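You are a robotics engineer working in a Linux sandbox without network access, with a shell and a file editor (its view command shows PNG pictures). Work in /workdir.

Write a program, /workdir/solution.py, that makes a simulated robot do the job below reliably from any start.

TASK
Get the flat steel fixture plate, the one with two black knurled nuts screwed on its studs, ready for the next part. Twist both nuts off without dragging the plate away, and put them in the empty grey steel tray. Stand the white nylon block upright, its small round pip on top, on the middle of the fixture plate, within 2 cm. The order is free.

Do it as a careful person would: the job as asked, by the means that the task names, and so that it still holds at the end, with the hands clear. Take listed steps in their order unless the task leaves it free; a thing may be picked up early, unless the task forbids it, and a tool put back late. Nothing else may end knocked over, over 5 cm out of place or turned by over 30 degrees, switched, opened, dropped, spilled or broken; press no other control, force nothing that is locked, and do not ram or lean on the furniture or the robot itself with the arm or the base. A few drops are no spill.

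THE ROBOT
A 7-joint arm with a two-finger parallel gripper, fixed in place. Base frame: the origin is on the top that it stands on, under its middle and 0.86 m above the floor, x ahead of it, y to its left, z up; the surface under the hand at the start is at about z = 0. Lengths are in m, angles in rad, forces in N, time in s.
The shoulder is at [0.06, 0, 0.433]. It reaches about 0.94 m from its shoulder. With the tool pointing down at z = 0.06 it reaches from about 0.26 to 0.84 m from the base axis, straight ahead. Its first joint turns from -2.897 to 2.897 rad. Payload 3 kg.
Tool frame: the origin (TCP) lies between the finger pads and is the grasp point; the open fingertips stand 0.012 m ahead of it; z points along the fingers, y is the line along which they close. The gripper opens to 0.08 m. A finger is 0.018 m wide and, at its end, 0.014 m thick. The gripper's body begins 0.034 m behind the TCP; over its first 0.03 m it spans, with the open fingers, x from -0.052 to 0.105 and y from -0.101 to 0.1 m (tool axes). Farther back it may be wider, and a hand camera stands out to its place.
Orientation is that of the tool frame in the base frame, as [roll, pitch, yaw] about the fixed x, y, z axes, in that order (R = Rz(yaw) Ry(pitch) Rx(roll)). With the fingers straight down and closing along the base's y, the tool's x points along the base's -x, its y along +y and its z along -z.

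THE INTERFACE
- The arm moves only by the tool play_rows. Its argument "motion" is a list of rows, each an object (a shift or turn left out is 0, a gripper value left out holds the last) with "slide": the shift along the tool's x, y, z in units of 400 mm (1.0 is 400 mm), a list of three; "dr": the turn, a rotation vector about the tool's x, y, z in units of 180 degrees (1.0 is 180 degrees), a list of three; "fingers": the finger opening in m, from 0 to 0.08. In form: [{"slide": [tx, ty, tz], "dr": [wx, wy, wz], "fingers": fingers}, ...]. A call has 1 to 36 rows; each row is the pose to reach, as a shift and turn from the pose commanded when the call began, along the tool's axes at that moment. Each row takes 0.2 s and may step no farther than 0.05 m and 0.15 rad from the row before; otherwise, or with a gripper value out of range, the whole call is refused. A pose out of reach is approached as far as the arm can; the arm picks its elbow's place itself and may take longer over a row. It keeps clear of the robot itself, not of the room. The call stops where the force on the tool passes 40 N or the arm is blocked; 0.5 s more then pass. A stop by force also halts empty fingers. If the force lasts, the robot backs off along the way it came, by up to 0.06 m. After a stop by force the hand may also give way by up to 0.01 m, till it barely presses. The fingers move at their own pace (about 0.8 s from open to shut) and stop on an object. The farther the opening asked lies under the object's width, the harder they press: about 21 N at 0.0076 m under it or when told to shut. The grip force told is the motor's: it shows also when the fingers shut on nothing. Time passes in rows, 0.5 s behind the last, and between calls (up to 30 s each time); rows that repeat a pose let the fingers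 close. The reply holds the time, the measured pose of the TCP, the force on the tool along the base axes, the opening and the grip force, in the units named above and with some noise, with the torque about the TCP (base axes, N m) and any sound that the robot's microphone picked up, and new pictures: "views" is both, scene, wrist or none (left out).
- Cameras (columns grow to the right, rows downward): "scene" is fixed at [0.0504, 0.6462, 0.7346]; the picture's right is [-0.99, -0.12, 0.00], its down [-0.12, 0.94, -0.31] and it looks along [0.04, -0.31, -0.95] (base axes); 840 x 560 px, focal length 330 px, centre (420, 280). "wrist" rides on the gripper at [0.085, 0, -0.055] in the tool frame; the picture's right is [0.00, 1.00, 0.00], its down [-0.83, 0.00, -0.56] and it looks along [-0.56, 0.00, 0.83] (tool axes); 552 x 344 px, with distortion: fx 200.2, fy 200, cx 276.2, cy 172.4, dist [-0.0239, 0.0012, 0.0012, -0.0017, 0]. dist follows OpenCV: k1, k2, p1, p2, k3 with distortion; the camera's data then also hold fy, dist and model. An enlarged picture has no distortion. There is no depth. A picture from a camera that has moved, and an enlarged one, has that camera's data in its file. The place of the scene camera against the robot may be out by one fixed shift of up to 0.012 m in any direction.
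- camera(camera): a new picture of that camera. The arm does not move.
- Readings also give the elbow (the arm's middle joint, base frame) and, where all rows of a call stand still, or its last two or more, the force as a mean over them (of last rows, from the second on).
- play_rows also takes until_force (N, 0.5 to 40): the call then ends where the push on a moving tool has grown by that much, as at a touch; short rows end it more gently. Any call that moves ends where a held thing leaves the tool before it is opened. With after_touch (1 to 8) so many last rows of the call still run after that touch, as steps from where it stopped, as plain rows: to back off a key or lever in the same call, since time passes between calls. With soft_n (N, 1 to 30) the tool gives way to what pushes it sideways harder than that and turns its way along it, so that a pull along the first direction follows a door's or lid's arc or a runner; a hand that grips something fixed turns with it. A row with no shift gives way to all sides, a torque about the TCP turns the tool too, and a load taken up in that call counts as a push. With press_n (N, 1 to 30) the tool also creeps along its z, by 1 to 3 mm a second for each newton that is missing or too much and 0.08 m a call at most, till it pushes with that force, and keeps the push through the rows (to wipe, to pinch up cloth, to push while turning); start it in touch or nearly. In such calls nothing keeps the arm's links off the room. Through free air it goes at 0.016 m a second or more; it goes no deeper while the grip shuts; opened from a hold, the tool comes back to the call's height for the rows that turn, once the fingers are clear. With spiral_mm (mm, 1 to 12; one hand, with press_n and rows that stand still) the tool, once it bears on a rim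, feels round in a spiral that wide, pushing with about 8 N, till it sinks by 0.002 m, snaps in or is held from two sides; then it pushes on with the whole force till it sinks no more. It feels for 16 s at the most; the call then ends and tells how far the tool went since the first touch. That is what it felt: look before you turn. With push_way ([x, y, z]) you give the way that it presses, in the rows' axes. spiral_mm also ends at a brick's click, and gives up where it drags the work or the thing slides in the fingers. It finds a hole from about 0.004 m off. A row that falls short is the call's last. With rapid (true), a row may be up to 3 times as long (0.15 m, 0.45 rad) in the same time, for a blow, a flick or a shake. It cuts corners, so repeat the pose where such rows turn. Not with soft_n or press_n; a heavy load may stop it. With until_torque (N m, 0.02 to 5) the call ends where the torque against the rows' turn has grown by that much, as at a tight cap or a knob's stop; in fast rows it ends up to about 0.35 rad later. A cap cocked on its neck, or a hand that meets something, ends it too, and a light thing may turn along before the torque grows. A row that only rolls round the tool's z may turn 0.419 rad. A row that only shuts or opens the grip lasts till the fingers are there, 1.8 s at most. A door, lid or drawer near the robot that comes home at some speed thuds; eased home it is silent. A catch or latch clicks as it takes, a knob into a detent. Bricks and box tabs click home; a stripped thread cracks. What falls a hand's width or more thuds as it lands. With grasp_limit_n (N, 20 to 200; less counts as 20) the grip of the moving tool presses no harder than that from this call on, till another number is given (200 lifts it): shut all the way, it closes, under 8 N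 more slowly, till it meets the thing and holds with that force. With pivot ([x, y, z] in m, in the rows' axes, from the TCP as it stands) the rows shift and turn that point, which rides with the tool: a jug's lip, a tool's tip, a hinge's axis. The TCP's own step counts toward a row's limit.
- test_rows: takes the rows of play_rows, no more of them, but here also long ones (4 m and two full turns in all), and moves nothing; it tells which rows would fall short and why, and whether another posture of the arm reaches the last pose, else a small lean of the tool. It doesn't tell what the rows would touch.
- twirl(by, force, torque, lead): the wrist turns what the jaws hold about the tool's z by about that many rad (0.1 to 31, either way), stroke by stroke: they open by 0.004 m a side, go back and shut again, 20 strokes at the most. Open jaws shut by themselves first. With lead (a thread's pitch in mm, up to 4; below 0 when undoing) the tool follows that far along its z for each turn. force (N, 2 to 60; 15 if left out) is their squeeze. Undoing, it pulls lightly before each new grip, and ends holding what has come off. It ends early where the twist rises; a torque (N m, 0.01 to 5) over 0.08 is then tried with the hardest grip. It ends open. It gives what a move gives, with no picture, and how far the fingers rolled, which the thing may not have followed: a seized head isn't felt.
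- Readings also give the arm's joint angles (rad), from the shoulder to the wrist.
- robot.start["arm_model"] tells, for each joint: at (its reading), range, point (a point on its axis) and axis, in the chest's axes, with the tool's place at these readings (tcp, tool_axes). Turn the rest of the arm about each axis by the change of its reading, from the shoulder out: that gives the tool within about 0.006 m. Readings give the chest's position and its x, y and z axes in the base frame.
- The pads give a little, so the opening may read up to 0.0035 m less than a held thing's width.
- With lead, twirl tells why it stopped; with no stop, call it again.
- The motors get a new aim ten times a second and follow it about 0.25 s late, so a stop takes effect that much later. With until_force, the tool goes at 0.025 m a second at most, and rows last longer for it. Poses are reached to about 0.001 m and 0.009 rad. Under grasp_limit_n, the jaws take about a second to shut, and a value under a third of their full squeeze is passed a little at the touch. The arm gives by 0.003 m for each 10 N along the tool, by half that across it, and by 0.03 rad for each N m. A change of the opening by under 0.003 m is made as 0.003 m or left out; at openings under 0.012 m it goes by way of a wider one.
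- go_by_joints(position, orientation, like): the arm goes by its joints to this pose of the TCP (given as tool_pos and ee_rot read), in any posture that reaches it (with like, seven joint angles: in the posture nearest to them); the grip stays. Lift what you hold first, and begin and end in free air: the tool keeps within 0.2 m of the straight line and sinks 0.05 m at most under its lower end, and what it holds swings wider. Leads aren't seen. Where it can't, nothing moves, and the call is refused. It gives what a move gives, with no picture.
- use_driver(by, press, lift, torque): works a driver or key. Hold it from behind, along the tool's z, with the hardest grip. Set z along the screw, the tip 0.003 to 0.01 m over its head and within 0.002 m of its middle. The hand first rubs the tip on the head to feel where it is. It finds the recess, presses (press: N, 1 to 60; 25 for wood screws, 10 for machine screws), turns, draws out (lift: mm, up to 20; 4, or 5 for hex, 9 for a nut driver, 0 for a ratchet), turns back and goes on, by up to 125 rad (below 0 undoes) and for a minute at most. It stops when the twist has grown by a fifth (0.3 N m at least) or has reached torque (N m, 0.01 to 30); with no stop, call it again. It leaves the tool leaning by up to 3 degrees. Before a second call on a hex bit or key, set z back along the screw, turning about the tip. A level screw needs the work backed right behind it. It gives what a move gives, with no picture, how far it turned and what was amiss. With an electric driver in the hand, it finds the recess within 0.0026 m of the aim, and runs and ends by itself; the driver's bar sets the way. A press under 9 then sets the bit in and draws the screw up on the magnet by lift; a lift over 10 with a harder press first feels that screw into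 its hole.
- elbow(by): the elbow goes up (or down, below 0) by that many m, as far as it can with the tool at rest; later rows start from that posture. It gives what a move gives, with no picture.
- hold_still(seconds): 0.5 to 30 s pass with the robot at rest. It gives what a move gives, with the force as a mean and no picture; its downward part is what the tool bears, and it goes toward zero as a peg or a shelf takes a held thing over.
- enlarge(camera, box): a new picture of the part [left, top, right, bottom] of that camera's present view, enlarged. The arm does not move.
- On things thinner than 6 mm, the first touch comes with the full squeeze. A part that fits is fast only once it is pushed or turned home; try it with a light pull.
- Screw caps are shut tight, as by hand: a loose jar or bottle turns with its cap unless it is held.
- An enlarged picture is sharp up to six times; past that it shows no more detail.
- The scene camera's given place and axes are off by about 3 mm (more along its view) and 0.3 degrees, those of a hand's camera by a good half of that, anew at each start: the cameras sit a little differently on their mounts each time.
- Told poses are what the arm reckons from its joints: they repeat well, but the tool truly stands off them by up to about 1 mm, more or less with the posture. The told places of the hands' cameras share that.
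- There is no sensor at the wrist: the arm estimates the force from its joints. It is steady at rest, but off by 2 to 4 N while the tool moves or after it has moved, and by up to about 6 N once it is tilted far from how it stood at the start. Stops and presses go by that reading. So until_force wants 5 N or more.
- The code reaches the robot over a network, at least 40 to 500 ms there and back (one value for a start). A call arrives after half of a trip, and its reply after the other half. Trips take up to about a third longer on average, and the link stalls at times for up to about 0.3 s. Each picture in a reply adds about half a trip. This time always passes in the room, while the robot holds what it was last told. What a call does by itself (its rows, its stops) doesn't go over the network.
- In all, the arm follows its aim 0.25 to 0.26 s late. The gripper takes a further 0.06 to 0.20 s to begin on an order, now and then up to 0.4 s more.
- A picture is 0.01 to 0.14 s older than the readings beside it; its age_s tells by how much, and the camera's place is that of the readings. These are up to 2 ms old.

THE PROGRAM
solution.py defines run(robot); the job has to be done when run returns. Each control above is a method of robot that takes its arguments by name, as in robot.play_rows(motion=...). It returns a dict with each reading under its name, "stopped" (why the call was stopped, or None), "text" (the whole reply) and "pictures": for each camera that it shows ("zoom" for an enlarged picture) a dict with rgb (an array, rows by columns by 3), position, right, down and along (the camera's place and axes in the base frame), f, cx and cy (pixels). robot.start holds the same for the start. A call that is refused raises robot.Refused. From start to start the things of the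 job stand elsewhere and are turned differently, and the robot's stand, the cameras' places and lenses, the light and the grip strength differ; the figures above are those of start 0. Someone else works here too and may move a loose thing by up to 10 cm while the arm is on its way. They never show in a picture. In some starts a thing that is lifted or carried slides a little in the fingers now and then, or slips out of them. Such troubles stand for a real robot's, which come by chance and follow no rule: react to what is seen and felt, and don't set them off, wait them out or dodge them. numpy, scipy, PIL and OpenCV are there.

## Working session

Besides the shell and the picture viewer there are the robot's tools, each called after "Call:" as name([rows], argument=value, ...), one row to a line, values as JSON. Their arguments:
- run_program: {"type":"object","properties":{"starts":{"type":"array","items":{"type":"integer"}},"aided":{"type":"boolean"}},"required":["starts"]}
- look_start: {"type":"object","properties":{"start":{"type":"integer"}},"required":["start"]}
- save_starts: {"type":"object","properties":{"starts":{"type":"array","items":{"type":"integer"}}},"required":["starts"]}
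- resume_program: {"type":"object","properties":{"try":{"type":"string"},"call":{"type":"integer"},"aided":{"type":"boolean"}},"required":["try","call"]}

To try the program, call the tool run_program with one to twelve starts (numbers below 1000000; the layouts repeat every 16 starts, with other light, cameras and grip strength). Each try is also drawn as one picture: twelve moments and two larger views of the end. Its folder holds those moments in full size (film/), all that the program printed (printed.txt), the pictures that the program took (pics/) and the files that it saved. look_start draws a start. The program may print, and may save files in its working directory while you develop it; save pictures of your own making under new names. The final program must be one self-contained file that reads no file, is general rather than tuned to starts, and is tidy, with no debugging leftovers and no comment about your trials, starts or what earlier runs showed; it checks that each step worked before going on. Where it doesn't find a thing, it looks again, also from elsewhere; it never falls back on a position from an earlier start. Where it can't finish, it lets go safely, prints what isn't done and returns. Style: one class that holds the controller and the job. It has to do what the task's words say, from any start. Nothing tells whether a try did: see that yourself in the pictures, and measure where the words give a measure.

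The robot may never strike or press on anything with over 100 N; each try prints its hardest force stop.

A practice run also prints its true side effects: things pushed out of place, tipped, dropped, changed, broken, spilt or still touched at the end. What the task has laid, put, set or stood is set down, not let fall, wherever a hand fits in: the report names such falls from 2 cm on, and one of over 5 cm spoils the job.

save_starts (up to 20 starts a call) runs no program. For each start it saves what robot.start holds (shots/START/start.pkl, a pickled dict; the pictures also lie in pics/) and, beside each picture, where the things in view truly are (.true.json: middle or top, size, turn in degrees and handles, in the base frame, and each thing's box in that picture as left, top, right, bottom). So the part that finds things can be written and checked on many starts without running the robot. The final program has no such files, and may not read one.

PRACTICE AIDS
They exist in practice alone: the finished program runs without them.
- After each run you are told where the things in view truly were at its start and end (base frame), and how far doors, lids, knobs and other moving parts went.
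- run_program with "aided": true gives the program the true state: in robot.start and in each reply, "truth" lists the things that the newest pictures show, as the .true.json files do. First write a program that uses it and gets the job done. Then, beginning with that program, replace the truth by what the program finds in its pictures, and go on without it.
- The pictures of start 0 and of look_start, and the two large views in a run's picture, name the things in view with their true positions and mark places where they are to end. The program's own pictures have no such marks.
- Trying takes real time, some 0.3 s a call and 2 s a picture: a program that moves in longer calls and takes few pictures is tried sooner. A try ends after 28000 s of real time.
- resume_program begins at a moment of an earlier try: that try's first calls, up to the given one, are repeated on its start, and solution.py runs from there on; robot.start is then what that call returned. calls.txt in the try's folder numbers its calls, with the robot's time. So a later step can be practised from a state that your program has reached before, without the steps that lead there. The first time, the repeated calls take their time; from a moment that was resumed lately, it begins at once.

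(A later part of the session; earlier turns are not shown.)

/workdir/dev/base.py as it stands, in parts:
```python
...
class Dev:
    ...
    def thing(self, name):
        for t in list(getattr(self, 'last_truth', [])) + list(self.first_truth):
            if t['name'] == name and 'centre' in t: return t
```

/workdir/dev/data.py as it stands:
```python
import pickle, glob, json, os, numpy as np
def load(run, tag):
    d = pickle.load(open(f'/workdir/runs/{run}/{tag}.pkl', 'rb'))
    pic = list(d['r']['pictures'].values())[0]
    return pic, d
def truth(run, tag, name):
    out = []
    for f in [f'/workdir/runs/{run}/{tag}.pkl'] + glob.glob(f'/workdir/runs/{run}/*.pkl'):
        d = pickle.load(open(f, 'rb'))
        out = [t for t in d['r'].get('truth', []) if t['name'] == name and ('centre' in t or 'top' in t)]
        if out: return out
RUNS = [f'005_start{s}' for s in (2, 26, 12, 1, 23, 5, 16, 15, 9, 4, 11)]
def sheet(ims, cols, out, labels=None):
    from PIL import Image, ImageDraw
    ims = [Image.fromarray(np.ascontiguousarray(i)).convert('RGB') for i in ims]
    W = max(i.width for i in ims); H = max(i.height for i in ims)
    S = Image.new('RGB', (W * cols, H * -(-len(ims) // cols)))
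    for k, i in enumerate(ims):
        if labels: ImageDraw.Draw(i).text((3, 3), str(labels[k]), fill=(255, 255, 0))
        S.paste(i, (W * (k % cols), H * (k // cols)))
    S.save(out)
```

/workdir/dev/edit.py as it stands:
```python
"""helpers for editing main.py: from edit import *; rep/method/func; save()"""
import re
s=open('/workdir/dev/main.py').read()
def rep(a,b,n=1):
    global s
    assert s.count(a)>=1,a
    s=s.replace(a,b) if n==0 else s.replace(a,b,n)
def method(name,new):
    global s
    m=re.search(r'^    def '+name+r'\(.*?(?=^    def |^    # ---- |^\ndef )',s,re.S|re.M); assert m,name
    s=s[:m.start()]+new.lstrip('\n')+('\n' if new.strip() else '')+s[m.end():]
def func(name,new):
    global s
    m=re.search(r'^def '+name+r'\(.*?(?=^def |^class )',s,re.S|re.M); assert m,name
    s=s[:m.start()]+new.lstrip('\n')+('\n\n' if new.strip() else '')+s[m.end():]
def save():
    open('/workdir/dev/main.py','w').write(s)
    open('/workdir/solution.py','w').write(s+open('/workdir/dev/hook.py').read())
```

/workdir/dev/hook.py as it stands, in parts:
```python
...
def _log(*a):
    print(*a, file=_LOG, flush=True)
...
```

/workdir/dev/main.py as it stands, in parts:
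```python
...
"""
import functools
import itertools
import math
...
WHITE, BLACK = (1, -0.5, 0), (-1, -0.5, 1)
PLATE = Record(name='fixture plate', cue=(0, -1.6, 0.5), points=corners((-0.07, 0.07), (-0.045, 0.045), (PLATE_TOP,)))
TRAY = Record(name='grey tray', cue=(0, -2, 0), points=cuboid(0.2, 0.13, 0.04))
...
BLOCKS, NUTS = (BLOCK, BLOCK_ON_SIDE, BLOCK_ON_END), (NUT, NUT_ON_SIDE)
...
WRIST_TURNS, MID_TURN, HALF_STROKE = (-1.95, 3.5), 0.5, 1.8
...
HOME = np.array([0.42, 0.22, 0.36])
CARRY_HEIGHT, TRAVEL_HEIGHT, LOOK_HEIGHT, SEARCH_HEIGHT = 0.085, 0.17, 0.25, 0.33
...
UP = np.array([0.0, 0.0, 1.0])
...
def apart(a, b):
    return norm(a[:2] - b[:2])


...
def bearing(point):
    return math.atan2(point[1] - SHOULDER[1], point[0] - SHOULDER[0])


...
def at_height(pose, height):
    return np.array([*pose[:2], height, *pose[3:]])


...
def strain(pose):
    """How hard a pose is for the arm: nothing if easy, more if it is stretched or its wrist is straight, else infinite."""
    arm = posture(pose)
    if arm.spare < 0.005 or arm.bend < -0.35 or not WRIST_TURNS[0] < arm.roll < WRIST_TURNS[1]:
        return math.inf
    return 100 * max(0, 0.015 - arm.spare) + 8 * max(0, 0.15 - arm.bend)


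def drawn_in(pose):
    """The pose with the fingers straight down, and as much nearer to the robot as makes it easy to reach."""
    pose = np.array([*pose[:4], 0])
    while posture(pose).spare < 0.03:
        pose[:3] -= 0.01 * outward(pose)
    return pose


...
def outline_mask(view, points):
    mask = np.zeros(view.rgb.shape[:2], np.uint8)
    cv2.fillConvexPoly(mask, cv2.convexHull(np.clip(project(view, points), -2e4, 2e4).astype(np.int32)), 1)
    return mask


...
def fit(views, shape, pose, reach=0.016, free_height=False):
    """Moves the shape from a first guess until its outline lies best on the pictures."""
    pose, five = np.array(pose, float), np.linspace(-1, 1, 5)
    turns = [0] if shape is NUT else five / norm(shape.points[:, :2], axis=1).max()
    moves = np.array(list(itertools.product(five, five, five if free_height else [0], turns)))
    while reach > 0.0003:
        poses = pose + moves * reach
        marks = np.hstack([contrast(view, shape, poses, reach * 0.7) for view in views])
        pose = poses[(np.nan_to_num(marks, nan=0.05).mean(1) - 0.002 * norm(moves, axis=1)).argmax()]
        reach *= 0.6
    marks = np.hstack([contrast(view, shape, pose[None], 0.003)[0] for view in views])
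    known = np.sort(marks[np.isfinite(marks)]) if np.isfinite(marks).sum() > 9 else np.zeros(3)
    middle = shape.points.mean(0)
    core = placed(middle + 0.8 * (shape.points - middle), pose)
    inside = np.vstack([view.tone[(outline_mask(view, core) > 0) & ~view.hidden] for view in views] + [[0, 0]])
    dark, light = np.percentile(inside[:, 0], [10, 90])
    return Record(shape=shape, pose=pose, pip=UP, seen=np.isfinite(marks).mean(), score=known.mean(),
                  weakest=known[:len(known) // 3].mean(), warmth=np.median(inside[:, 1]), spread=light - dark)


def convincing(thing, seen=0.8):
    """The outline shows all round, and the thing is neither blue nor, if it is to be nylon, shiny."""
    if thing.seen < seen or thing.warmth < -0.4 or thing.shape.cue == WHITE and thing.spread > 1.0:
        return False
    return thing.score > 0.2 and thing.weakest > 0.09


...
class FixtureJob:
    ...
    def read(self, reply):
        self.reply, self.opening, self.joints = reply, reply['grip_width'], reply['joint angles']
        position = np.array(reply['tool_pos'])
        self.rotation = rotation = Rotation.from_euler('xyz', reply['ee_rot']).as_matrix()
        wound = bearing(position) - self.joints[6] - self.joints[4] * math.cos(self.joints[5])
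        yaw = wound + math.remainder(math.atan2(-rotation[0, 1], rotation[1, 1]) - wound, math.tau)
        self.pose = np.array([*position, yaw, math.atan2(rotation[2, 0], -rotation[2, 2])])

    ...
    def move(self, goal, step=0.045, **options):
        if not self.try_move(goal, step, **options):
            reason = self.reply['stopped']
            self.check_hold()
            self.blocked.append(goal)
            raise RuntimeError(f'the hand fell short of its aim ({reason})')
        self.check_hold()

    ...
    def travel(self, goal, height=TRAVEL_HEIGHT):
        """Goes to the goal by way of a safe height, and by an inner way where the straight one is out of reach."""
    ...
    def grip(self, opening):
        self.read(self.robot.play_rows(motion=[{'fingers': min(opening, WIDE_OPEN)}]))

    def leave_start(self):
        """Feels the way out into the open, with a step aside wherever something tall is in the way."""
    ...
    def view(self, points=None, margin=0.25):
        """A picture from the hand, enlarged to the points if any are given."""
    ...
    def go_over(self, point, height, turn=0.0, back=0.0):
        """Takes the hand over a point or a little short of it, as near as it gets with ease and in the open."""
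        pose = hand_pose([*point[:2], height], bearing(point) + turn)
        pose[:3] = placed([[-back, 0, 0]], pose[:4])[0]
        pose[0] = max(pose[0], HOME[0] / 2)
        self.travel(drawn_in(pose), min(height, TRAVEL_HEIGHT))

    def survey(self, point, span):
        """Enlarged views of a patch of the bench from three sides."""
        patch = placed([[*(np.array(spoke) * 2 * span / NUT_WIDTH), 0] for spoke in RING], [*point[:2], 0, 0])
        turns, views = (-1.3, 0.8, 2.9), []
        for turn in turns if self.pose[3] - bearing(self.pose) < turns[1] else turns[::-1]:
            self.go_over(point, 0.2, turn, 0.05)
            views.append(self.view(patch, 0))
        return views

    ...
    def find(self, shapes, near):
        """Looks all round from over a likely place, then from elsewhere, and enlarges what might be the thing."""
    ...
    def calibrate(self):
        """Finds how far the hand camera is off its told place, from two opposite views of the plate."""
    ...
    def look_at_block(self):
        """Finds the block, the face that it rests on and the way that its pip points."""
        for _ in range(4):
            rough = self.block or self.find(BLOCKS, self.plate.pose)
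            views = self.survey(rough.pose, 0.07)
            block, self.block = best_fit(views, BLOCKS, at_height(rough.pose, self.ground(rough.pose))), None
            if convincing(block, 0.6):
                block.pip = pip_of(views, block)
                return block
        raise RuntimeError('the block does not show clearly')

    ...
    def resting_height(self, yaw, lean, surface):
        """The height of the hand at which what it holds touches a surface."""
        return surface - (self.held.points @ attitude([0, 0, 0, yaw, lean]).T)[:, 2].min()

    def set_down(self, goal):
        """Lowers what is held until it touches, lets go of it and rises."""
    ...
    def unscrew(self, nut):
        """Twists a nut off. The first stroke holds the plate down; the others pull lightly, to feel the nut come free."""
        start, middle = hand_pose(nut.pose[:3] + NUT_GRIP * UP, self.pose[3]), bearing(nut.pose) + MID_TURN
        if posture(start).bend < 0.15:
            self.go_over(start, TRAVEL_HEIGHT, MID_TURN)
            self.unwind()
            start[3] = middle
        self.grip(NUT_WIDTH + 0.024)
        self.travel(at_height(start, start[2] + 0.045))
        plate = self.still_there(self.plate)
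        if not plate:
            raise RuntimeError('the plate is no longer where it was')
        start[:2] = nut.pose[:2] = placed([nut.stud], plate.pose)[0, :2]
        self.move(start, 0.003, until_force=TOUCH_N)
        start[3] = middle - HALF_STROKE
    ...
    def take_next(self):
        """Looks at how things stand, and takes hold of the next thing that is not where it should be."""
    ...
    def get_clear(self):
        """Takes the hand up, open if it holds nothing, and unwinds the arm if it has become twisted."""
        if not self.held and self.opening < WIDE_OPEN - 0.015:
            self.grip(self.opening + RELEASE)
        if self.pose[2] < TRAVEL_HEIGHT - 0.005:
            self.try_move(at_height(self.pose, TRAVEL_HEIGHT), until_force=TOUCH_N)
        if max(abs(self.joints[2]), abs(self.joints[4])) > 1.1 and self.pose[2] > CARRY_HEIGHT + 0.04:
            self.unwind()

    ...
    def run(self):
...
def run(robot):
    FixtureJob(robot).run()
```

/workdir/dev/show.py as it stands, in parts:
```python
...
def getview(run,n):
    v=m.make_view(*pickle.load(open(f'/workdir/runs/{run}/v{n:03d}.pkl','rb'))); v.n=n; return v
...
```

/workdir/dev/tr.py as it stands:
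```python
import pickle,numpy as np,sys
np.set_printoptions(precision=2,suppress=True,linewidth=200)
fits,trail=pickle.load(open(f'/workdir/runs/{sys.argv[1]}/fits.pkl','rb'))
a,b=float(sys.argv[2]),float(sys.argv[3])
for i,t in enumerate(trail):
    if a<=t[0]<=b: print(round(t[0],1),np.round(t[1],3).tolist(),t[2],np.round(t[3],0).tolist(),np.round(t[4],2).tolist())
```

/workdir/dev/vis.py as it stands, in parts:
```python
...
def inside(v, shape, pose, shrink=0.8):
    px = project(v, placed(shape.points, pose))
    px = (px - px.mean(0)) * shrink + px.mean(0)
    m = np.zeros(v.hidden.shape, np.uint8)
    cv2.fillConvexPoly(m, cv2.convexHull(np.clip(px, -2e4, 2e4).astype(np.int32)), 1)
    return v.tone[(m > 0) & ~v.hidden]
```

```bash
cd /workdir/dev; python3 - <<'E'
from edit import *
method('unwind','''
    def unwind(self, slack=0.35):
        """Where the elbow has swung out or the wrist has twisted, sets them right; the hand ends where it is."""
        if abs(self.joints[2]) > slack + max(self.joints[1], 0) or abs(self.joints[4]) > 4 * slack:
            like = [bearing(self.pose), 0.2, 0, 2.6, 0, 0.3, bearing(self.pose) - self.pose[3]]
            with contextlib.suppress(self.robot.Refused):
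                self.read(self.robot.go_by_joints(position=self.reply['tool_pos'], orientation=self.reply['ee_rot'],
                                                  like=like))
''')
rep("import functools\n","import contextlib\nimport functools\n")
rep('''        self.travel(drawn_in(pose), min(height, TRAVEL_HEIGHT))
''','''        self.travel(drawn_in(pose), min(height, TRAVEL_HEIGHT))
        self.unwind()
''')
rep('''            self.unwind()
            start[3] = middle''','''            self.unwind(0)
            start[3] = middle''')
rep('''        if max(abs(self.joints[2]), abs(self.joints[4])) > 1.1 and self.pose[2] > CARRY_HEIGHT + 0.04:
''','''        if self.pose[2] > CARRY_HEIGHT + 0.04:
''')
rep("8 * max(0, 0.15 - arm.bend)","max(0, 0.15 - arm.bend) * (6 + 4 * abs(arm.roll - bearing(pose) * 0 - MID_TURN))".replace(" - bearing(pose) * 0",""))
rep('''    inside = np.vstack([view.tone[(outline_mask(view, core) > 0) & ~view.hidden] for view in views] + [[0, 0]])
    dark, light = np.percentile(inside[:, 0], [10, 90])
    return Record(shape=shape, pose=pose, pip=UP, seen=np.isfinite(marks).mean(), score=known.mean(),
                  weakest=known[:len(known) // 3].mean(), warmth=np.median(inside[:, 1]), spread=light - dark)
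''','''    insides = [np.vstack([view.tone[(outline_mask(view, core) > 0) & ~view.hidden], [0, 0]]) for view in views]
    *spreads, spread = (np.ptp(np.percentile(inside[:, 0], [10, 90])) for inside in (*insides, np.vstack(insides)))
    return Record(shape=shape, pose=pose, pip=UP, seen=np.isfinite(marks).mean(), score=known.mean(),
                  weakest=known[:len(known) // 3].mean(), warmth=np.median(np.vstack(insides)[:, 1]),
                  spread=spread, shine=np.median(spreads))
''')
rep("thing.shape.cue == WHITE and thing.spread > 1.0","thing.shape.cue == WHITE and thing.shine > 1.0")
rep("def survey(self, point, span):","def survey(self, point, span, twist=0.0):")
rep("self.go_over(point, 0.2, turn, 0.05)","self.go_over(point, 0.2, turn + twist, 0.05)")
rep('''        for _ in range(4):
            rough = self.block or self.find(BLOCKS, self.plate.pose)
            views = self.survey(rough.pose, 0.07)''','''        for twist in (0, 0, -0.5, 0.5):
            rough = self.block or self.find(BLOCKS, self.plate.pose)
            views = self.survey(rough.pose, 0.07, twist)''')
save()
E
cd ..; for r in runs/01[367]_start*; do n=${r##*start}; echo -n "$n L$((n%16)) "; grep -m1 "< find BLOCK" $r/log.txt | cut -c1-45; echo; done | grep . | sort -k2,2V | awk '{printf "%s %s %s %s | ", $1,$2,$5,$6; if (NR%4==0) print ""}'
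```

```text
208 L0 BLOCK[0.3859, 0.702, | 240 L0 BLOCK[0.385, 0.6998, | 225 L1 BLOCK[0.2626, 0.5791, | 241 L1 BLOCK[0.2628, 0.5816, | 
210 L2 BLOCK[0.3635, 0.4967, | 242 L2 BLOCK[0.363, 0.4955, | 227 L3 BLOCK[0.4146, 0.6045, | 243 L3 BLOCK[0.4165, 0.6041, | 
212 L4 BLOCK[0.2799, 0.6782, | 244 L4 BLOCK[0.2807, 0.6791, | 213 L5 BLOCK[0.4401, 0.7219, | 213 L5 BLOCK[0.4398, 0.722, | 
230 L6 BLOCK[0.244, 0.5868, | 246 L6 BLOCK[0.2435, 0.5869, | 215 L7   | 215 L7 BLOCK[0.4896, 0.7173, | 
216 L8 BLOCK[0.2476, 0.6662, | 248 L8 BLOCK[0.2485, 0.6671, | 217 L9 BLOCK[0.5313, 0.4044, | 249 L9 BLOCK[0.5314, 0.4047, | 
234 L10 BLOCK[0.3278, 0.597, | 219 L11 BLOCK[0.2006, 0.5927, | 219 L11 BLOCK[0.2004, 0.5928, | 220 L12 BLOCK[0.4255, 0.6019, | 
252 L12 BLOCK[0.4259, 0.6006, | 237 L13 BLOCK[0.3342, 0.6032, | 238 L14 BLOCK[0.3098, 0.5625, | 223 L15   | 
223 L15   | 239 L15 BLOCK[0.6958, 0.2352, | 255 L15 BLOCK[0.6968, 0.2339, | 271 L15 BLOCK[0.695, 0.2328, | 
```

```bash
cd /workdir/dev; cat > t11.py <<'E'
"""hover check: false alarms and missed moves, on logged views"""
import sys,glob,os,re,numpy as np,pickle
sys.path.insert(0,'/workdir/dev')
import main as m
from show import getview
from multiprocessing import Pool
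def cases(run):
    L=open(f'/workdir/runs/{run}/log.txt').read().split('\n')
    for a,b in zip(L,L[1:]):
        g=re.search(r'< still_there (\w+)(\[.*?\])',b)
        if g: yield int(re.search(r'v(\d+)',a).group(1)),g.group(1),np.array(eval(g.group(2)))
def one(run):
    out=[];rng=np.random.default_rng(len(run)+int(run[-3:]))
    for n,name,pose in cases(run):
        v=getview(run,n);shape=getattr(m,name)
        for d in (0,0.002,0.012,0.02,0.035,0.06):
            for k in range(1 if d<.01 else 4):
                a=pose[3]+k*np.pi/2+rng.normal(0,.1) if d>.01 else rng.uniform(0,6.3)
                p=pose+[d*np.cos(a),d*np.sin(a),0,0]
                r=[]
                for reach in (0.003,0.016):
                    f=m.fit([v],shape,p,reach); r.append((f.seen,f.score,f.weakest,m.convincing(f,.2),m.apart(f.pose,p),m.apart(f.pose,pose)))
                out.append((run,n,name,d,r))
    return out
if __name__=='__main__':
    runs=[os.path.basename(r) for r in sorted(glob.glob('/workdir/runs/01[67]_start*'))]
    with Pool(2) as p: res=sum(p.map(one,runs),[])
    pickle.dump(res,open('/tmp/t11.pkl','wb'))
E
time python3 t11.py; python3 - <<'E'
import pickle,numpy as np
res=pickle.load(open('/tmp/t11.pkl','rb'))
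def val(f): return f[0]*f[1]
for name in ('PLATE','TRAY','BLOCK','NUT'):
    for d in (0,0.002,0.012,0.02,0.035,0.06):
        R=[r[4] for r in res if r[2].startswith(name) and r[3]==d]
        if not R: continue
        old=[a[3] for a,b in R]
        oldbad=[a[3] and a[5]>.004 for a,b in R]
        def new(a,b,k):
            return a[3] and not (b[3] and b[4]>.008 and b[1]+b[2]>a[1]+a[2]+k and val(b)>val(a))
        print(name,d,len(R),'old accept',np.mean(old).round(2),'wrong',np.mean(oldbad).round(2),'| new accept',np.mean([new(a,b,0) for a,b in R]).round(2),'wrong',np.mean([new(a,b,0) and a[5]>.004 for a,b in R]).round(2), 'seen',np.round(np.percentile([a[0] for a,b in R],[0,50]),2))
E
```

```text
PLATE 0 64 old accept 1.0 wrong 0.0 | new accept 1.0 wrong 0.0 seen [0.42 0.92]
PLATE 0.002 64 old accept 1.0 wrong 0.0 | new accept 1.0 wrong 0.0 seen [0.42 0.92]
PLATE 0.012 256 old accept 0.02 wrong 0.0 | new accept 0.0 wrong 0.0 seen [0.39 0.91]
PLATE 0.02 256 old accept 0.05 wrong 0.05 | new accept 0.0 wrong 0.0 seen [0.34 0.89]
PLATE 0.035 256 old accept 0.08 wrong 0.08 | new accept 0.03 wrong 0.03 seen [0.3  0.75]
PLATE 0.06 256 old accept 0.04 wrong 0.04 | new accept 0.0 wrong 0.0 seen [0.05 0.72]
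TRAY 0 42 old accept 1.0 wrong 0.05 | new accept 0.95 wrong 0.05 seen [0.41 0.44]
TRAY 0.002 42 old accept 1.0 wrong 0.05 | new accept 0.93 wrong 0.05 seen [0.42 0.44]
TRAY 0.012 168 old accept 0.46 wrong 0.43 | new accept 0.23 wrong 0.23 seen [0.41 0.45]
TRAY 0.02 168 old accept 0.42 wrong 0.42 | new accept 0.23 wrong 0.23 seen [0.39 0.45]
TRAY 0.035 168 old accept 0.38 wrong 0.38 | new accept 0.15 wrong 0.15 seen [0.34 0.45]
TRAY 0.06 168 old accept 0.29 wrong 0.29 | new accept 0.16 wrong 0.16 seen [0.22 0.44]
BLOCK 0 24 old accept 1.0 wrong 0.0 | new accept 1.0 wrong 0.0 seen [1. 1.]
BLOCK 0.002 24 old accept 1.0 wrong 0.0 | new accept 1.0 wrong 0.0 seen [1. 1.]
BLOCK 0.012 96 old accept 0.16 wrong 0.0 | new accept 0.0 wrong 0.0 seen [1. 1.]
BLOCK 0.02 96 old accept 0.0 wrong 0.0 | new accept 0.0 wrong 0.0 seen [0.73 1.  ]
BLOCK 0.035 96 old accept 0.0 wrong 0.0 | new accept 0.0 wrong 0.0 seen [0.55 0.8 ]
BLOCK 0.06 96 old accept 0.0 wrong 0.0 | new accept 0.0 wrong 0.0 seen [0.   0.47]
NUT 0 3 old accept 0.67 wrong 0.0 | new accept 0.67 wrong 0.0 seen [1. 1.]
NUT 0.002 3 old accept 1.0 wrong 0.33 | new accept 1.0 wrong 0.33 seen [1. 1.]
NUT 0.012 12 old accept 0.08 wrong 0.08 | new accept 0.0 wrong 0.0 seen [0.83 1.  ]
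NUT 0.02 12 old accept 0.0 wrong 0.0 | new accept 0.0 wrong 0.0 seen [0.67 0.91]
NUT 0.035 12 old accept 0.0 wrong 0.0 | new accept 0.0 wrong 0.0 seen [0.17 0.53]
NUT 0.06 12 old accept 0.0 wrong 0.0 | new accept 0.0 wrong 0.0 seen [0. 0.]
real	0m33.513s
user	1m4.820s
sys	0m0.390s
```

```bash
cd /workdir/dev; cat > e6.py <<'E'

def run(robot):
    """test: topple the block, then let the job's own loop stand it up again (nuts skipped)"""
    job = FixtureJob(robot)
    try:
        job.leave_start()
        job.plate = job.find((PLATE,), HOME); job.calibrate(); job.tray = job.find((TRAY,), job.plate.pose)
        job.nuts_in_tray = lambda: []; job.nuts_on_studs = lambda: []; job.nuts_wanted = 0
        job.take_next()
        k = int(abs(robot.start['tool_pos'][0]) * 1e4)
        spot = job.pose[:3] + (job.plate.pose[:3] - job.pose[:3]) * (0.3 if apart(job.pose, job.plate.pose) > 0.2 else 0)
        job.move(at_height(job.pose, 0.13)); job.move(np.array([*spot[:2], 0.13, job.pose[3], 0]))
        axis = [[1, 0, 0], [-1, 0, 0], [0, 1, 0], [0, -1, 0]][k % 4]
        _log('TOPPLE', axis)
        job.read(robot.play_rows(motion=[{'dr': (np.array(axis) * 0.12 * i / math.pi).tolist()} for i in range(1, 9)]))
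        job.held = None; job.grip(0.08)
        job.read(robot.play_rows(motion=[{'dr': (-np.array(axis) * 0.12 * i / math.pi).tolist()} for i in range(1, 9)]))
        job.get_clear()
        def stop():
            goal = at_height(job.pose, job.resting_height(*job.pose[3:], 0)); job.set_down(goal); job.block_stands = True
        job.stand_block = stop
        job.leave_start = lambda: None
        job.run()
    except Exception:
        _log(traceback.format_exc()); print(traceback.format_exc()[-400:])
    pickle.dump((_FITS, _TRAIL), open('fits.pkl', 'wb'))
STEPS = 10
E
cat main.py hook.py e6.py > ../solution.py
```

```text
(no output)
```

Call:
run_program(starts=[257,259,260,262,263,267,256,287])

```text
start 257: the program ran to its end; ended at 236 s after 115 calls; force stops 0; side effects: none; picture: runs/018_start257/film.png
truly, at the start (base frame, m): fixture plate middle [0.438, 0.438, 0.023], turned 45.0 degrees; arbor tray top [0.615, 0.615, 0.004], turned 45.0 degrees; nylon blank middle [0.263, 0.58, 0.022], turned 45.0 degrees; front bush middle [0.191, 0.445, 0.027], slid to 0.0 (shut 0.0, open 0.016); nylon pip middle [0.263, 0.58, 0.044], slid to -0.0 (shut 0.0, open 0.005); press ram middle [0.021, 0.403, 0.243], slid to 0.0 (shut 0.0, open 0.06); steel link middle [0.202, 0.457, 0.011], turned 45.0 degrees; rear bush middle [0.127, 0.509, 0.027], slid to 0.0 (shut 0.0, open 0.016); press lever middle [0.005, 0.493, 0.326], turned to 0.0 degrees (shut 0.0, open 150.0); steel link middle [0.139, 0.52, 0.011], turned 45.0 degrees; knurled nut middle [0.41, 0.41, 0.038], turned 45.0 degrees; collet middle [0.156, 0.672, 0.024], turned 45.0 degrees; knurled nut middle [0.467, 0.467, 0.038], turned 45.0 degrees; collet middle [0.129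, 0.716, 0.024], turned 85.0 degrees; collet nut middle [0.354, 0.75, 0.083], turned 45.0 degrees; collet middle [0.354, 0.75, 0.072], turned 65.0 degrees
truly, at the end (base frame, m): fixture plate middle [0.438, 0.438, 0.023], turned 45.0 degrees; arbor tray top [0.615, 0.615, 0.004], turned 45.0 degrees; nylon blank middle [0.299, 0.53, 0.022], turned 30.0 degrees; nylon pip middle [0.299, 0.53, 0.044], slid to 0.0 (shut 0.0, open 0.005); steel link middle [0.202, 0.457, 0.011], turned 45.0 degrees; knurled nut middle [0.41, 0.41, 0.038], turned 45.0 degrees; knurled nut middle [0.467, 0.467, 0.038], turned 45.0 degrees; rear bush middle [0.127, 0.509, 0.027], slid to 0.0 (shut 0.0, open 0.016); steel link middle [0.139, 0.52, 0.011], turned 45.0 degrees; collet nut middle [0.354, 0.75, 0.083], turned 45.0 degrees; collet middle [0.354, 0.75, 0.072], turned 65.0 degrees; collet middle [0.156, 0.672, 0.024], turned 45.0 degrees; collet chuck middle [0.354, 0.75, 0.042], turned 45.0 degrees; collet tray middle [0.17, 0.721, 0.01], turned 45.0 degrees; collet middle [0.129, 0.716, 0.024], turned 85.0 degrees; collet middle [0.182, 0.769, 0.024], turned 105.0 degrees
truly, parts that move: front bush slides from 0 (shut) to 16 (open) mm: 0 at the start, 0 to 0 on the way, 0 at the end; nylon pip slides from 0 (shut) to 5 (open) mm: -0 at the start, -0 to -0 on the way, 0 at the end; press ram slides from 0 (shut) to 60 (open) mm: 0 at the start, 0 to 0 on the way, 0 at the end; rear bush slides from 0 (shut) to 16 (open) mm: 0 at the start, 0 to 0 on the way, 0 at the end; press lever turns from 0 (shut) to 150 (open) degrees: 0 at the start, 0 to 0 on the way, 0 at the end
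Not done: the two nuts are not both in the tray.

start 259: the program ran to its end; ended at 58 s after 36 calls; force stops 0; side effects: none; picture: runs/018_start259/film.png
truly, at the start (base frame, m): fixture plate middle [0.403, 0.403, 0.023], turned 45.0 degrees; arbor tray top [0.58, 0.58, 0.004], turned 45.0 degrees; nylon blank middle [0.414, 0.604, 0.022], turned 45.0 degrees; knurled nut middle [0.375, 0.375, 0.038], turned 45.0 degrees; knurled nut middle [0.431, 0.431, 0.038], turned 45.0 degrees; front bush middle [0.156, 0.41, 0.027], slid to 0.0 (shut 0.0, open 0.016); steel link middle [0.167, 0.421, 0.011], turned 45.0 degrees; nylon pip middle [0.414, 0.604, 0.044], slid to -0.0 (shut 0.0, open 0.005); rear bush middle [0.092, 0.474, 0.027], slid to 0.0 (shut 0.0, open 0.016); press ram middle [-0.014, 0.368, 0.243], slid to 0.0 (shut 0.0, open 0.06); steel link middle [0.103, 0.485, 0.011], turned 45.0 degrees; press lever middle [-0.031, 0.458, 0.326], turned to 0.0 degrees (shut 0.0, open 150.0); collet nut middle [0.318, 0.714, 0.083], turned 45.0 degrees; arbor tray middle [0.58, 0.58, 0.02], turned 45.0 degrees; collet middle [0.318, 0.714, 0.072], turned 65.0 degrees; collet chuck middle [0.318, 0.714, 0.042], turned 45.0 degrees
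truly, at the end (base frame, m): fixture plate middle [0.403, 0.403, 0.023], turned 45.0 degrees; arbor tray top [0.58, 0.58, 0.004], turned 45.0 degrees; nylon blank middle [0.331, 0.595, 0.022], turned 43.0 degrees; nylon pip middle [0.331, 0.595, 0.044], slid to 0.0 (shut 0.0, open 0.005); collet nut middle [0.318, 0.714, 0.083], turned 45.0 degrees; collet middle [0.318, 0.714, 0.072], turned 65.0 degrees; collet chuck middle [0.318, 0.714, 0.042], turned 45.0 degrees; knurled nut middle [0.431, 0.431, 0.038], turned 45.0 degrees; arbor tray middle [0.58, 0.58, 0.02], turned 45.0 degrees; aluminium pip middle [0.541, 0.746, 0.044], slid to -0.0 (shut 0.0, open 0.005); aluminium blank middle [0.541, 0.746, 0.022], turned 45.0 degrees; knurled nut middle [0.375, 0.375, 0.038], turned 45.0 degrees; parallel bar middle [0.216, 0.781, 0.004], turned 135.0 degrees; parallel bar middle [0.244, 0.81, 0.004], turned 137.0 degrees; brass blank middle [0.608, 0.806, 0.022], turned 45.0 degrees; collet middle [0.12, 0.636, 0.024], turned 45.0 degrees
truly, parts that move: front bush slides from 0 (shut) to 16 (open) mm: 0 at the start, 0 to 0 on the way, 0 at the end; nylon pip slides from 0 (shut) to 5 (open) mm: -0 at the start, -0 to -0 on the way, 0 at the end; rear bush slides from 0 (shut) to 16 (open) mm: 0 at the start, 0 to 0 on the way, 0 at the end; press ram slides from 0 (shut) to 60 (open) mm: 0 at the start, 0 to 0 on the way, 0 at the end; press lever turns from 0 (shut) to 150 (open) degrees: 0 at the start, 0 to 0 on the way, 0 at the end; aluminium pip slides from 0 (shut) to 5 (open) mm: -0 at the start, -0 to -0 on the way, -0 at the end; brass pip slides from 0 (shut) to 5 (open) mm: 0 at the start, 0 to 0 on the way, 0 at the end
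~~~~~^^
  File "solution.py", line 892, in g
    r = f(self, *a, **k)
  File "solution.py", line 817, in take_next
    self.pick_up(block)
    ~~~~~~~~~~~~^^^^^^^
  File "solution.py", line 892, in g
    r = f(self, *a, **k)
  File "solution.py", line 684, in pick_up
    raise RuntimeError(f'the {thing.shape.name} is no longer where it was')
RuntimeError: the nylon block is no longer where it was

start 260: the program ran to its end; ended at 86 s after 45 calls; force stops 0; side effects: blank tipped; picture: runs/018_start260/film.png
truly, at the start (base frame, m): fixture plate middle [0.474, 0.474, 0.023], turned 45.0 degrees; arbor tray top [0.651, 0.65, 0.004], turned 45.0 degrees; nylon blank middle [0.281, 0.678, 0.022], turned 45.0 degrees; knurled nut middle [0.446, 0.445, 0.038], turned 45.0 degrees; knurled nut middle [0.502, 0.502, 0.038], turned 45.0 degrees
truly, at the end (base frame, m): arbor tray top [0.651, 0.65, 0.004], turned 45.0 degrees; nylon blank middle [0.421, 0.695, 0.026], turned -130.0 degrees; nylon pip middle [0.421, 0.695, 0.004], slid to 0.0 (shut 0.0, open 0.005); collet nut middle [0.389, 0.785, 0.083], turned 45.0 degrees; collet middle [0.389, 0.785, 0.072], turned 65.0 degrees; collet chuck middle [0.389, 0.785, 0.042], turned 45.0 degrees; steel link middle [0.238, 0.492, 0.011], turned 45.0 degrees; collet middle [0.191, 0.707, 0.024], turned 45.0 degrees; steel link middle [0.174, 0.556, 0.011], turned 45.0 degrees; rear bush middle [0.163, 0.544, 0.027], slid to 0.0 (shut 0.0, open 0.016); collet tray middle [0.205, 0.757, 0.01], turned 45.0 degrees; collet middle [0.164, 0.751, 0.024], turned 85.0 degrees; collet middle [0.217, 0.804, 0.024], turned 105.0 degrees; parallel bar middle [0.287, 0.852, 0.004], turned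 135.0 degrees; parallel bar middle [0.315, 0.88, 0.004], turned 137.0 degrees; end mill middle [0.113, 0.848, 0.059], turned 45.0 degrees
truly, parts that move: front bush slides from 0 (shut) to 16 (open) mm: 0 at the start, 0 to 0 on the way, 0 at the end; nylon pip slides from 0 (shut) to 5 (open) mm: -0 at the start, -0 to -0 on the way, 0 at the end; middle bench drawer slides from 0 (shut) to 360 (open) mm: 0 at the start, 0 to 0 on the way, 0 at the end; rear bush slides from 0 (shut) to 16 (open) mm: 0 at the start, 0 to 0 on the way, 0 at the end; aluminium pip slides from 0 (shut) to 5 (open) mm: -0 at the start, -0 to -0 on the way, -0 at the end
y_move
    self.read(self.robot.play_rows(motion=self.rows(part), **options))
              ~~~~~~~~~~~~~~~~~~~~^^^^^^^^^^^^^^^^^^^^^^^^^^^^^^^^^^^
           ~~~~~~~~~~~~^^
Refused: row 1 steps farther than a row can; nothing moved

start 262: the program ran to its end; ended at 260 s after 152 calls; force stops 0; side effects: none; picture: runs/018_start262/film.png
truly, at the start (base frame, m): fixture plate middle [0.438, 0.438, 0.023], turned 45.0 degrees; arbor tray top [0.615, 0.615, 0.004], turned 45.0 degrees; nylon blank middle [0.245, 0.587, 0.022], turned 45.0 degrees; knurled nut middle [0.41, 0.41, 0.038], turned 45.0 degrees; knurled nut middle [0.467, 0.467, 0.038], turned 45.0 degrees; steel link middle [0.202, 0.457, 0.011], turned 45.0 degrees; nylon pip middle [0.245, 0.587, 0.044], slid to -0.0 (shut 0.0, open 0.005); arbor tray middle [0.615, 0.615, 0.02], turned 45.0 degrees; collet nut middle [0.354, 0.749, 0.083], turned 45.0 degrees
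truly, at the end (base frame, m): fixture plate middle [0.438, 0.438, 0.023], turned 45.0 degrees; arbor tray top [0.615, 0.615, 0.004], turned 45.0 degrees; nylon blank middle [0.327, 0.525, 0.022], turned -153.0 degrees; nylon pip middle [0.327, 0.525, 0.044], slid to 0.0 (shut 0.0, open 0.005); knurled nut middle [0.41, 0.41, 0.038], turned 45.0 degrees; knurled nut middle [0.467, 0.467, 0.038], turned 45.0 degrees; steel link middle [0.202, 0.457, 0.011], turned 45.0 degrees; collet nut middle [0.354, 0.749, 0.083], turned 45.0 degrees; collet middle [0.354, 0.749, 0.072], turned 65.0 degrees; collet chuck middle [0.354, 0.749, 0.042], turned 45.0 degrees; collet middle [0.156, 0.672, 0.024], turned 45.0 degrees; collet tray middle [0.17, 0.721, 0.01], turned 45.0 degrees; collet middle [0.129, 0.716, 0.024], turned 85.0 degrees; collet middle [0.182, 0.769, 0.024], turned 105.0 degrees; arbor tray middle [0.615, 0.615, 0.02], turned 45.0 degrees; parallel bar middle [0.251, 0.817, 0.004], turned 135.0 degrees
truly, parts that move: nylon pip slides from 0 (shut) to 5 (open) mm: -0 at the start, -0 to -0 on the way, 0 at the end; front bush slides from 0 (shut) to 16 (open) mm: 0 at the start, 0 to 0 on the way, 0 at the end; aluminium pip slides from 0 (shut) to 5 (open) mm: -0 at the start, -0 to -0 on the way, -0 at the end; rear bush slides from 0 (shut) to 16 (open) mm: 0 at the start, 0 to 0 on the way, 0 at the end
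Not done: the two nuts are not both in the tray.

start 263: the program ran to its end; ended at 445 s after 259 calls; force stops 0; side effects: blank tipped; blank was dropped, not set down; picture: runs/018_start263/film.png
truly, at the start (base frame, m): fixture plate middle [0.438, 0.438, 0.023], turned 45.0 degrees; arbor tray top [0.615, 0.615, 0.004], turned 45.0 degrees; nylon blank middle [0.49, 0.718, 0.022], turned 45.0 degrees; knurled nut middle [0.41, 0.41, 0.038], turned 45.0 degrees; knurled nut middle [0.467, 0.467, 0.038], turned 45.0 degrees
truly, at the end (base frame, m): fixture plate middle [0.438, 0.438, 0.023], turned 45.0 degrees; arbor tray top [0.615, 0.615, 0.004], turned 45.0 degrees; nylon blank middle [0.548, 0.71, 0.015], turned -78.0 degrees; knurled nut middle [0.467, 0.467, 0.038], turned 45.0 degrees; knurled nut middle [0.41, 0.41, 0.038], turned 45.0 degrees; collet nut middle [0.354, 0.749, 0.083], turned 45.0 degrees; collet middle [0.354, 0.749, 0.072], turned 65.0 degrees; collet chuck middle [0.354, 0.749, 0.042], turned 45.0 degrees; arbor tray middle [0.615, 0.615, 0.02], turned 45.0 degrees; aluminium pip middle [0.576, 0.781, 0.044], slid to -0.0 (shut 0.0, open 0.005); aluminium blank middle [0.576, 0.781, 0.022], turned 45.0 degrees; collet middle [0.156, 0.672, 0.024], turned 45.0 degrees; collet tray middle [0.17, 0.721, 0.01], turned 45.0 degrees; collet middle [0.182, 0.769, 0.024], turned 105.0 degrees; parallel bar middle [0.251, 0.817, 0.004], turned 135.0 degrees; brass pip middle [0.644, 0.841, 0.044], slid to 0.0 (shut 0.0, open 0.005)
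truly, parts that move: front bush slides from 0 (shut) to 16 (open) mm: 0 at the start, 0 to 0 on the way, 0 at the end; nylon pip slides from 0 (shut) to 5 (open) mm: -0 at the start, -0 to -0 on the way, 0 at the end; middle bench drawer slides from 0 (shut) to 360 (open) mm: 0 at the start, 0 to 0 on the way, 0 at the end; aluminium pip slides from 0 (shut) to 5 (open) mm: -0 at the start, -0 to -0 on the way, -0 at the end; rear bush slides from 0 (shut) to 16 (open) mm: 0 at the start, 0 to 0 on the way, 0 at the end; brass pip slides from 0 (shut) to 5 (open) mm: 0 at the start, 0 to 0 on the way, 0 at the end
Setback: there is no room to take the nylon block.
Setback: there is no room to take the nylon block.
Setback: there is no room to take the nylon block.
Setback: there is no room to take the nylon block.
Setback: there is no room to take the nylon block.
Setback: there is no room to take the nylon block.
Setback: there is no room to take the nylon block.
Setback: there is no room to take the nylon block.
Setback: there is no room to take the nylon block.
Setback: there is no room to take the nylon block.
Not done: the two nuts are not both in the tray; the block does not stand on the middle of the plate.

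start 267: the program ran to its end; ended at 64 s after 36 calls; force stops 0; side effects: none; picture: runs/018_start267/film.png
truly, at the start (base frame, m): fixture plate middle [0.438, 0.438, 0.023], turned 45.0 degrees; arbor tray top [0.615, 0.615, 0.004], turned 45.0 degrees; nylon blank middle [0.203, 0.59, 0.022], turned 45.0 degrees; knurled nut middle [0.467, 0.467, 0.038], turned 45.0 degrees; knurled nut middle [0.41, 0.41, 0.038], turned 45.0 degrees; arbor tray middle [0.615, 0.615, 0.02], turned 45.0 degrees; middle bench drawer middle [0.474, 0.516, -0.15], slid to 0.0 (shut 0.0, open 0.36); front bush middle [0.191, 0.445, 0.027], slid to 0.0 (shut 0.0, open 0.016); steel link middle [0.202, 0.457, 0.011], turned 45.0 degrees
truly, at the end (base frame, m): fixture plate middle [0.438, 0.438, 0.023], turned 45.0 degrees; arbor tray top [0.615, 0.615, 0.004], turned 45.0 degrees; nylon blank middle [0.279, 0.53, 0.022], turned 42.0 degrees; nylon pip middle [0.279, 0.53, 0.044], slid to 0.0 (shut 0.0, open 0.005); collet middle [0.156, 0.672, 0.024], turned 45.0 degrees; steel link middle [0.139, 0.52, 0.011], turned 45.0 degrees; rear bush middle [0.127, 0.509, 0.027], slid to 0.0 (shut 0.0, open 0.016); steel link middle [0.202, 0.457, 0.011], turned 45.0 degrees; front bush middle [0.191, 0.445, 0.027], slid to 0.0 (shut 0.0, open 0.016); collet tray middle [0.17, 0.721, 0.01], turned 45.0 degrees; collet middle [0.129, 0.716, 0.024], turned 85.0 degrees; collet middle [0.182, 0.769, 0.024], turned 105.0 degrees; collet nut middle [0.354, 0.749, 0.083], turned 45.0 degrees; collet chuck middle [0.354, 0.749, 0.042], turned 45.0 degrees; parallel bar middle [0.251, 0.817, 0.004], turned 135.0 degrees; end mill middle [0.014, 0.75, 0.055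], turned 45.0 degrees
truly, parts that move: middle bench drawer slides from 0 (shut) to 360 (open) mm: 0 at the start, 0 to 0 on the way, 0 at the end; front bush slides from 0 (shut) to 16 (open) mm: 0 at the start, 0 to 0 on the way, 0 at the end; rear bush slides from 0 (shut) to 16 (open) mm: 0 at the start, 0 to 0 on the way, 0 at the end; nylon pip slides from 0 (shut) to 5 (open) mm: -0 at the start, -0 to -0 on the way, 0 at the end
~~~~~^^
  File "solution.py", line 892, in g
    r = f(self, *a, **k)
  File "solution.py", line 817, in take_next
    self.pick_up(block)
    ~~~~~~~~~~~~^^^^^^^
  File "solution.py", line 892, in g
    r = f(self, *a, **k)
  File "solution.py", line 684, in pick_up
    raise RuntimeError(f'the {thing.shape.name} is no longer where it was')
RuntimeError: the nylon block is no longer where it was

start 256: the program ran to its end; ended at 98 s after 46 calls; force stops 0; side effects: blank tipped; picture: runs/018_start256/film.png
truly, at the start (base frame, m): fixture plate middle [0.403, 0.403, 0.023], turned 45.0 degrees; arbor tray top [0.58, 0.58, 0.004], turned 45.0 degrees; nylon blank middle [0.387, 0.699, 0.022], turned 45.0 degrees; knurled nut middle [0.375, 0.375, 0.038], turned 45.0 degrees; knurled nut middle [0.431, 0.431, 0.038], turned 45.0 degrees; arbor tray middle [0.58, 0.58, 0.02], turned 45.0 degrees
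truly, at the end (base frame, m): fixture plate middle [0.403, 0.403, 0.023], turned 45.0 degrees; nylon blank middle [0.502, 0.693, 0.015], turned -50.0 degrees; collet nut middle [0.318, 0.714, 0.083], turned 45.0 degrees; collet middle [0.318, 0.714, 0.072], turned 65.0 degrees; collet chuck middle [0.318, 0.714, 0.042], turned 45.0 degrees; nylon pip middle [0.518, 0.707, 0.015], slid to 0.0 (shut 0.0, open 0.005); aluminium pip middle [0.542, 0.747, 0.044], slid to 0.0 (shut 0.0, open 0.005); arbor tray middle [0.58, 0.58, 0.02], turned 45.0 degrees; aluminium blank middle [0.542, 0.747, 0.022], turned 45.0 degrees; parallel bar middle [0.216, 0.781, 0.004], turned 135.0 degrees; parallel bar middle [0.244, 0.81, 0.004], turned 137.0 degrees; collet middle [0.147, 0.733, 0.024], turned 105.0 degrees; collet tray middle [0.134, 0.686, 0.01], turned 45.0 degrees; brass pip middle [0.608, 0.806, 0.044], slid to 0.0 (shut 0.0, open 0.005); brass blank middle [0.608, 0.806, 0.022], turned 45.0 degrees; feed crank middle [0.57, 0.887, 0.014], turned 45.0 degrees
truly, parts that move: front bush slides from 0 (shut) to 16 (open) mm: 0 at the start, 0 to 0 on the way, 0 at the end; nylon pip slides from 0 (shut) to 5 (open) mm: -0 at the start, -0 to -0 on the way, 0 at the end; middle bench drawer slides from 0 (shut) to 360 (open) mm: 0 at the start, 0 to 0 on the way, 0 at the end; gauge plunger slides from 0 (shut) to 10 (open) mm: -0 at the start, -0 to -0 on the way, -0 at the end; dial gauge slides from -20 (shut) to 50 (open) mm: -0 at the start, -0 to -0 on the way, -0 at the end; aluminium pip slides from 0 (shut) to 5 (open) mm: -0 at the start, -0 to -0 on the way, 0 at the end; brass pip slides from 0 (shut) to 5 (open) mm: 0 at the start, 0 to 0 on the way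, 0 at the end
y_move
    self.read(self.robot.play_rows(motion=self.rows(part), **options))
              ~~~~~~~~~~~~~~~~~~~~^^^^^^^^^^^^^^^^^^^^^^^^^^^^^^^^^^^
           ~~~~~~~~~~~~^^
Refused: row 1 steps farther than a row can; nothing moved

start 287: the program ran to its end; ended at 106 s after 53 calls; force stops 0; side effects: none; picture: runs/018_start287/film.png
truly, at the start (base frame, m): fixture plate middle [0.42, 0.0, 0.023], turned 0.0 degrees; arbor tray top [0.67, 0.0, 0.004], turned 0.0 degrees; nylon blank middle [0.696, 0.234, 0.022], turned 0.0 degrees; press lever middle [0.152, 0.346, 0.326], turned to 0.0 degrees (shut 0.0, open 150.0); rear bush middle [0.25, 0.27, 0.027], slid to 0.0 (shut 0.0, open 0.016); steel link middle [0.266, 0.27, 0.011], turned 0.0 degrees; collet middle [0.385, 0.365, 0.024], turned 0.0 degrees; front bush middle [0.25, 0.18, 0.027], slid to 0.0 (shut 0.0, open 0.016); collet middle [0.397, 0.415, 0.024], turned 40.0 degrees; steel link middle [0.266, 0.18, 0.011], turned 0.0 degrees; end mill middle [0.34, 0.52, 0.055], turned 0.0 degrees; collet tray middle [0.43, 0.39, 0.01], turned 0.0 degrees; end mill middle [0.385, 0.52, 0.057], turned 0.0 degrees; collet middle [0.472, 0.415, 0.024], turned 60.0 degrees; end mill middle [0.43, 0.52, 0.059], turned 0.0 degrees; measuring jug middle [0.235, 0.59, 0.073], turned -90.0 degrees
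truly, at the end (base frame, m): fixture plate middle [0.42, 0.0, 0.023], turned 0.0 degrees; arbor tray top [0.67, 0.0, 0.004], turned 0.0 degrees; nylon blank middle [0.702, 0.234, 0.022], turned 1.0 degrees; nylon pip middle [0.702, 0.234, 0.044], slid to 0.0 (shut 0.0, open 0.005); collet nut middle [0.58, 0.28, 0.083], turned 0.0 degrees; aluminium pip middle [0.76, 0.145, 0.044], slid to -0.0 (shut 0.0, open 0.005); collet chuck middle [0.58, 0.28, 0.042], turned 0.0 degrees; aluminium blank middle [0.76, 0.145, 0.022], turned 0.0 degrees; brass blank middle [0.85, 0.14, 0.022], turned 0.0 degrees; vice key middle [0.874, 0.327, 0.014], turned 0.0 degrees; feed crank middle [0.881, 0.224, 0.014], turned 0.0 degrees; parallel bar middle [0.595, 0.4, 0.004], turned 92.0 degrees; parallel bar middle [0.555, 0.4, 0.004], turned 90.0 degrees; arbor tray middle [0.67, 0.0, 0.02], turned 0.0 degrees; collet middle [0.472, 0.415, 0.024], turned 60.0 degrees; surface plate middle [0.8, 0.515, 0.025], turned 0.0 degrees
truly, parts that move: press lever turns from 0 (shut) to 150 (open) degrees: 0 at the start, 0 to 0 on the way, 0 at the end; rear bush slides from 0 (shut) to 16 (open) mm: 0 at the start, 0 to 0 on the way, 0 at the end; front bush slides from 0 (shut) to 16 (open) mm: 0 at the start, 0 to 0 on the way, 0 at the end; press ram slides from 0 (shut) to 60 (open) mm: 0 at the start, 0 to 0 on the way, 0 at the end; middle bench drawer slides from 0 (shut) to 360 (open) mm: 0 at the start, 0 to 0 on the way, 0 at the end; nylon pip slides from 0 (shut) to 5 (open) mm: -0 at the start, -0 to -0 on the way, 0 at the end; aluminium pip slides from 0 (shut) to 5 (open) mm: -0 at the start, -0 to -0 on the way, -0 at the end; gauge plunger slides from 0 (shut) to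 10 (open) mm: -0 at the start, -0 to -0 on the way, -0 at the end
 954, in run
    job.move(at_height(job.pose, 0.13)); job.move(np.array([*spot[:2], 0.13, job.pose[3], 0]))
    ~~~~~~~~^^^^^^^^^^^^^^^^^^^^^^^^^^^
  File "solution.py", line 401, in move
    self.check_hold()
    ~~~~~~~~~~~~~~~^^
  File "solution.py", line 639, in check_hold
    raise RuntimeError(f'the {name} slipped out of the fingers')
RuntimeError: the nylon block slipped out of the fingers
```

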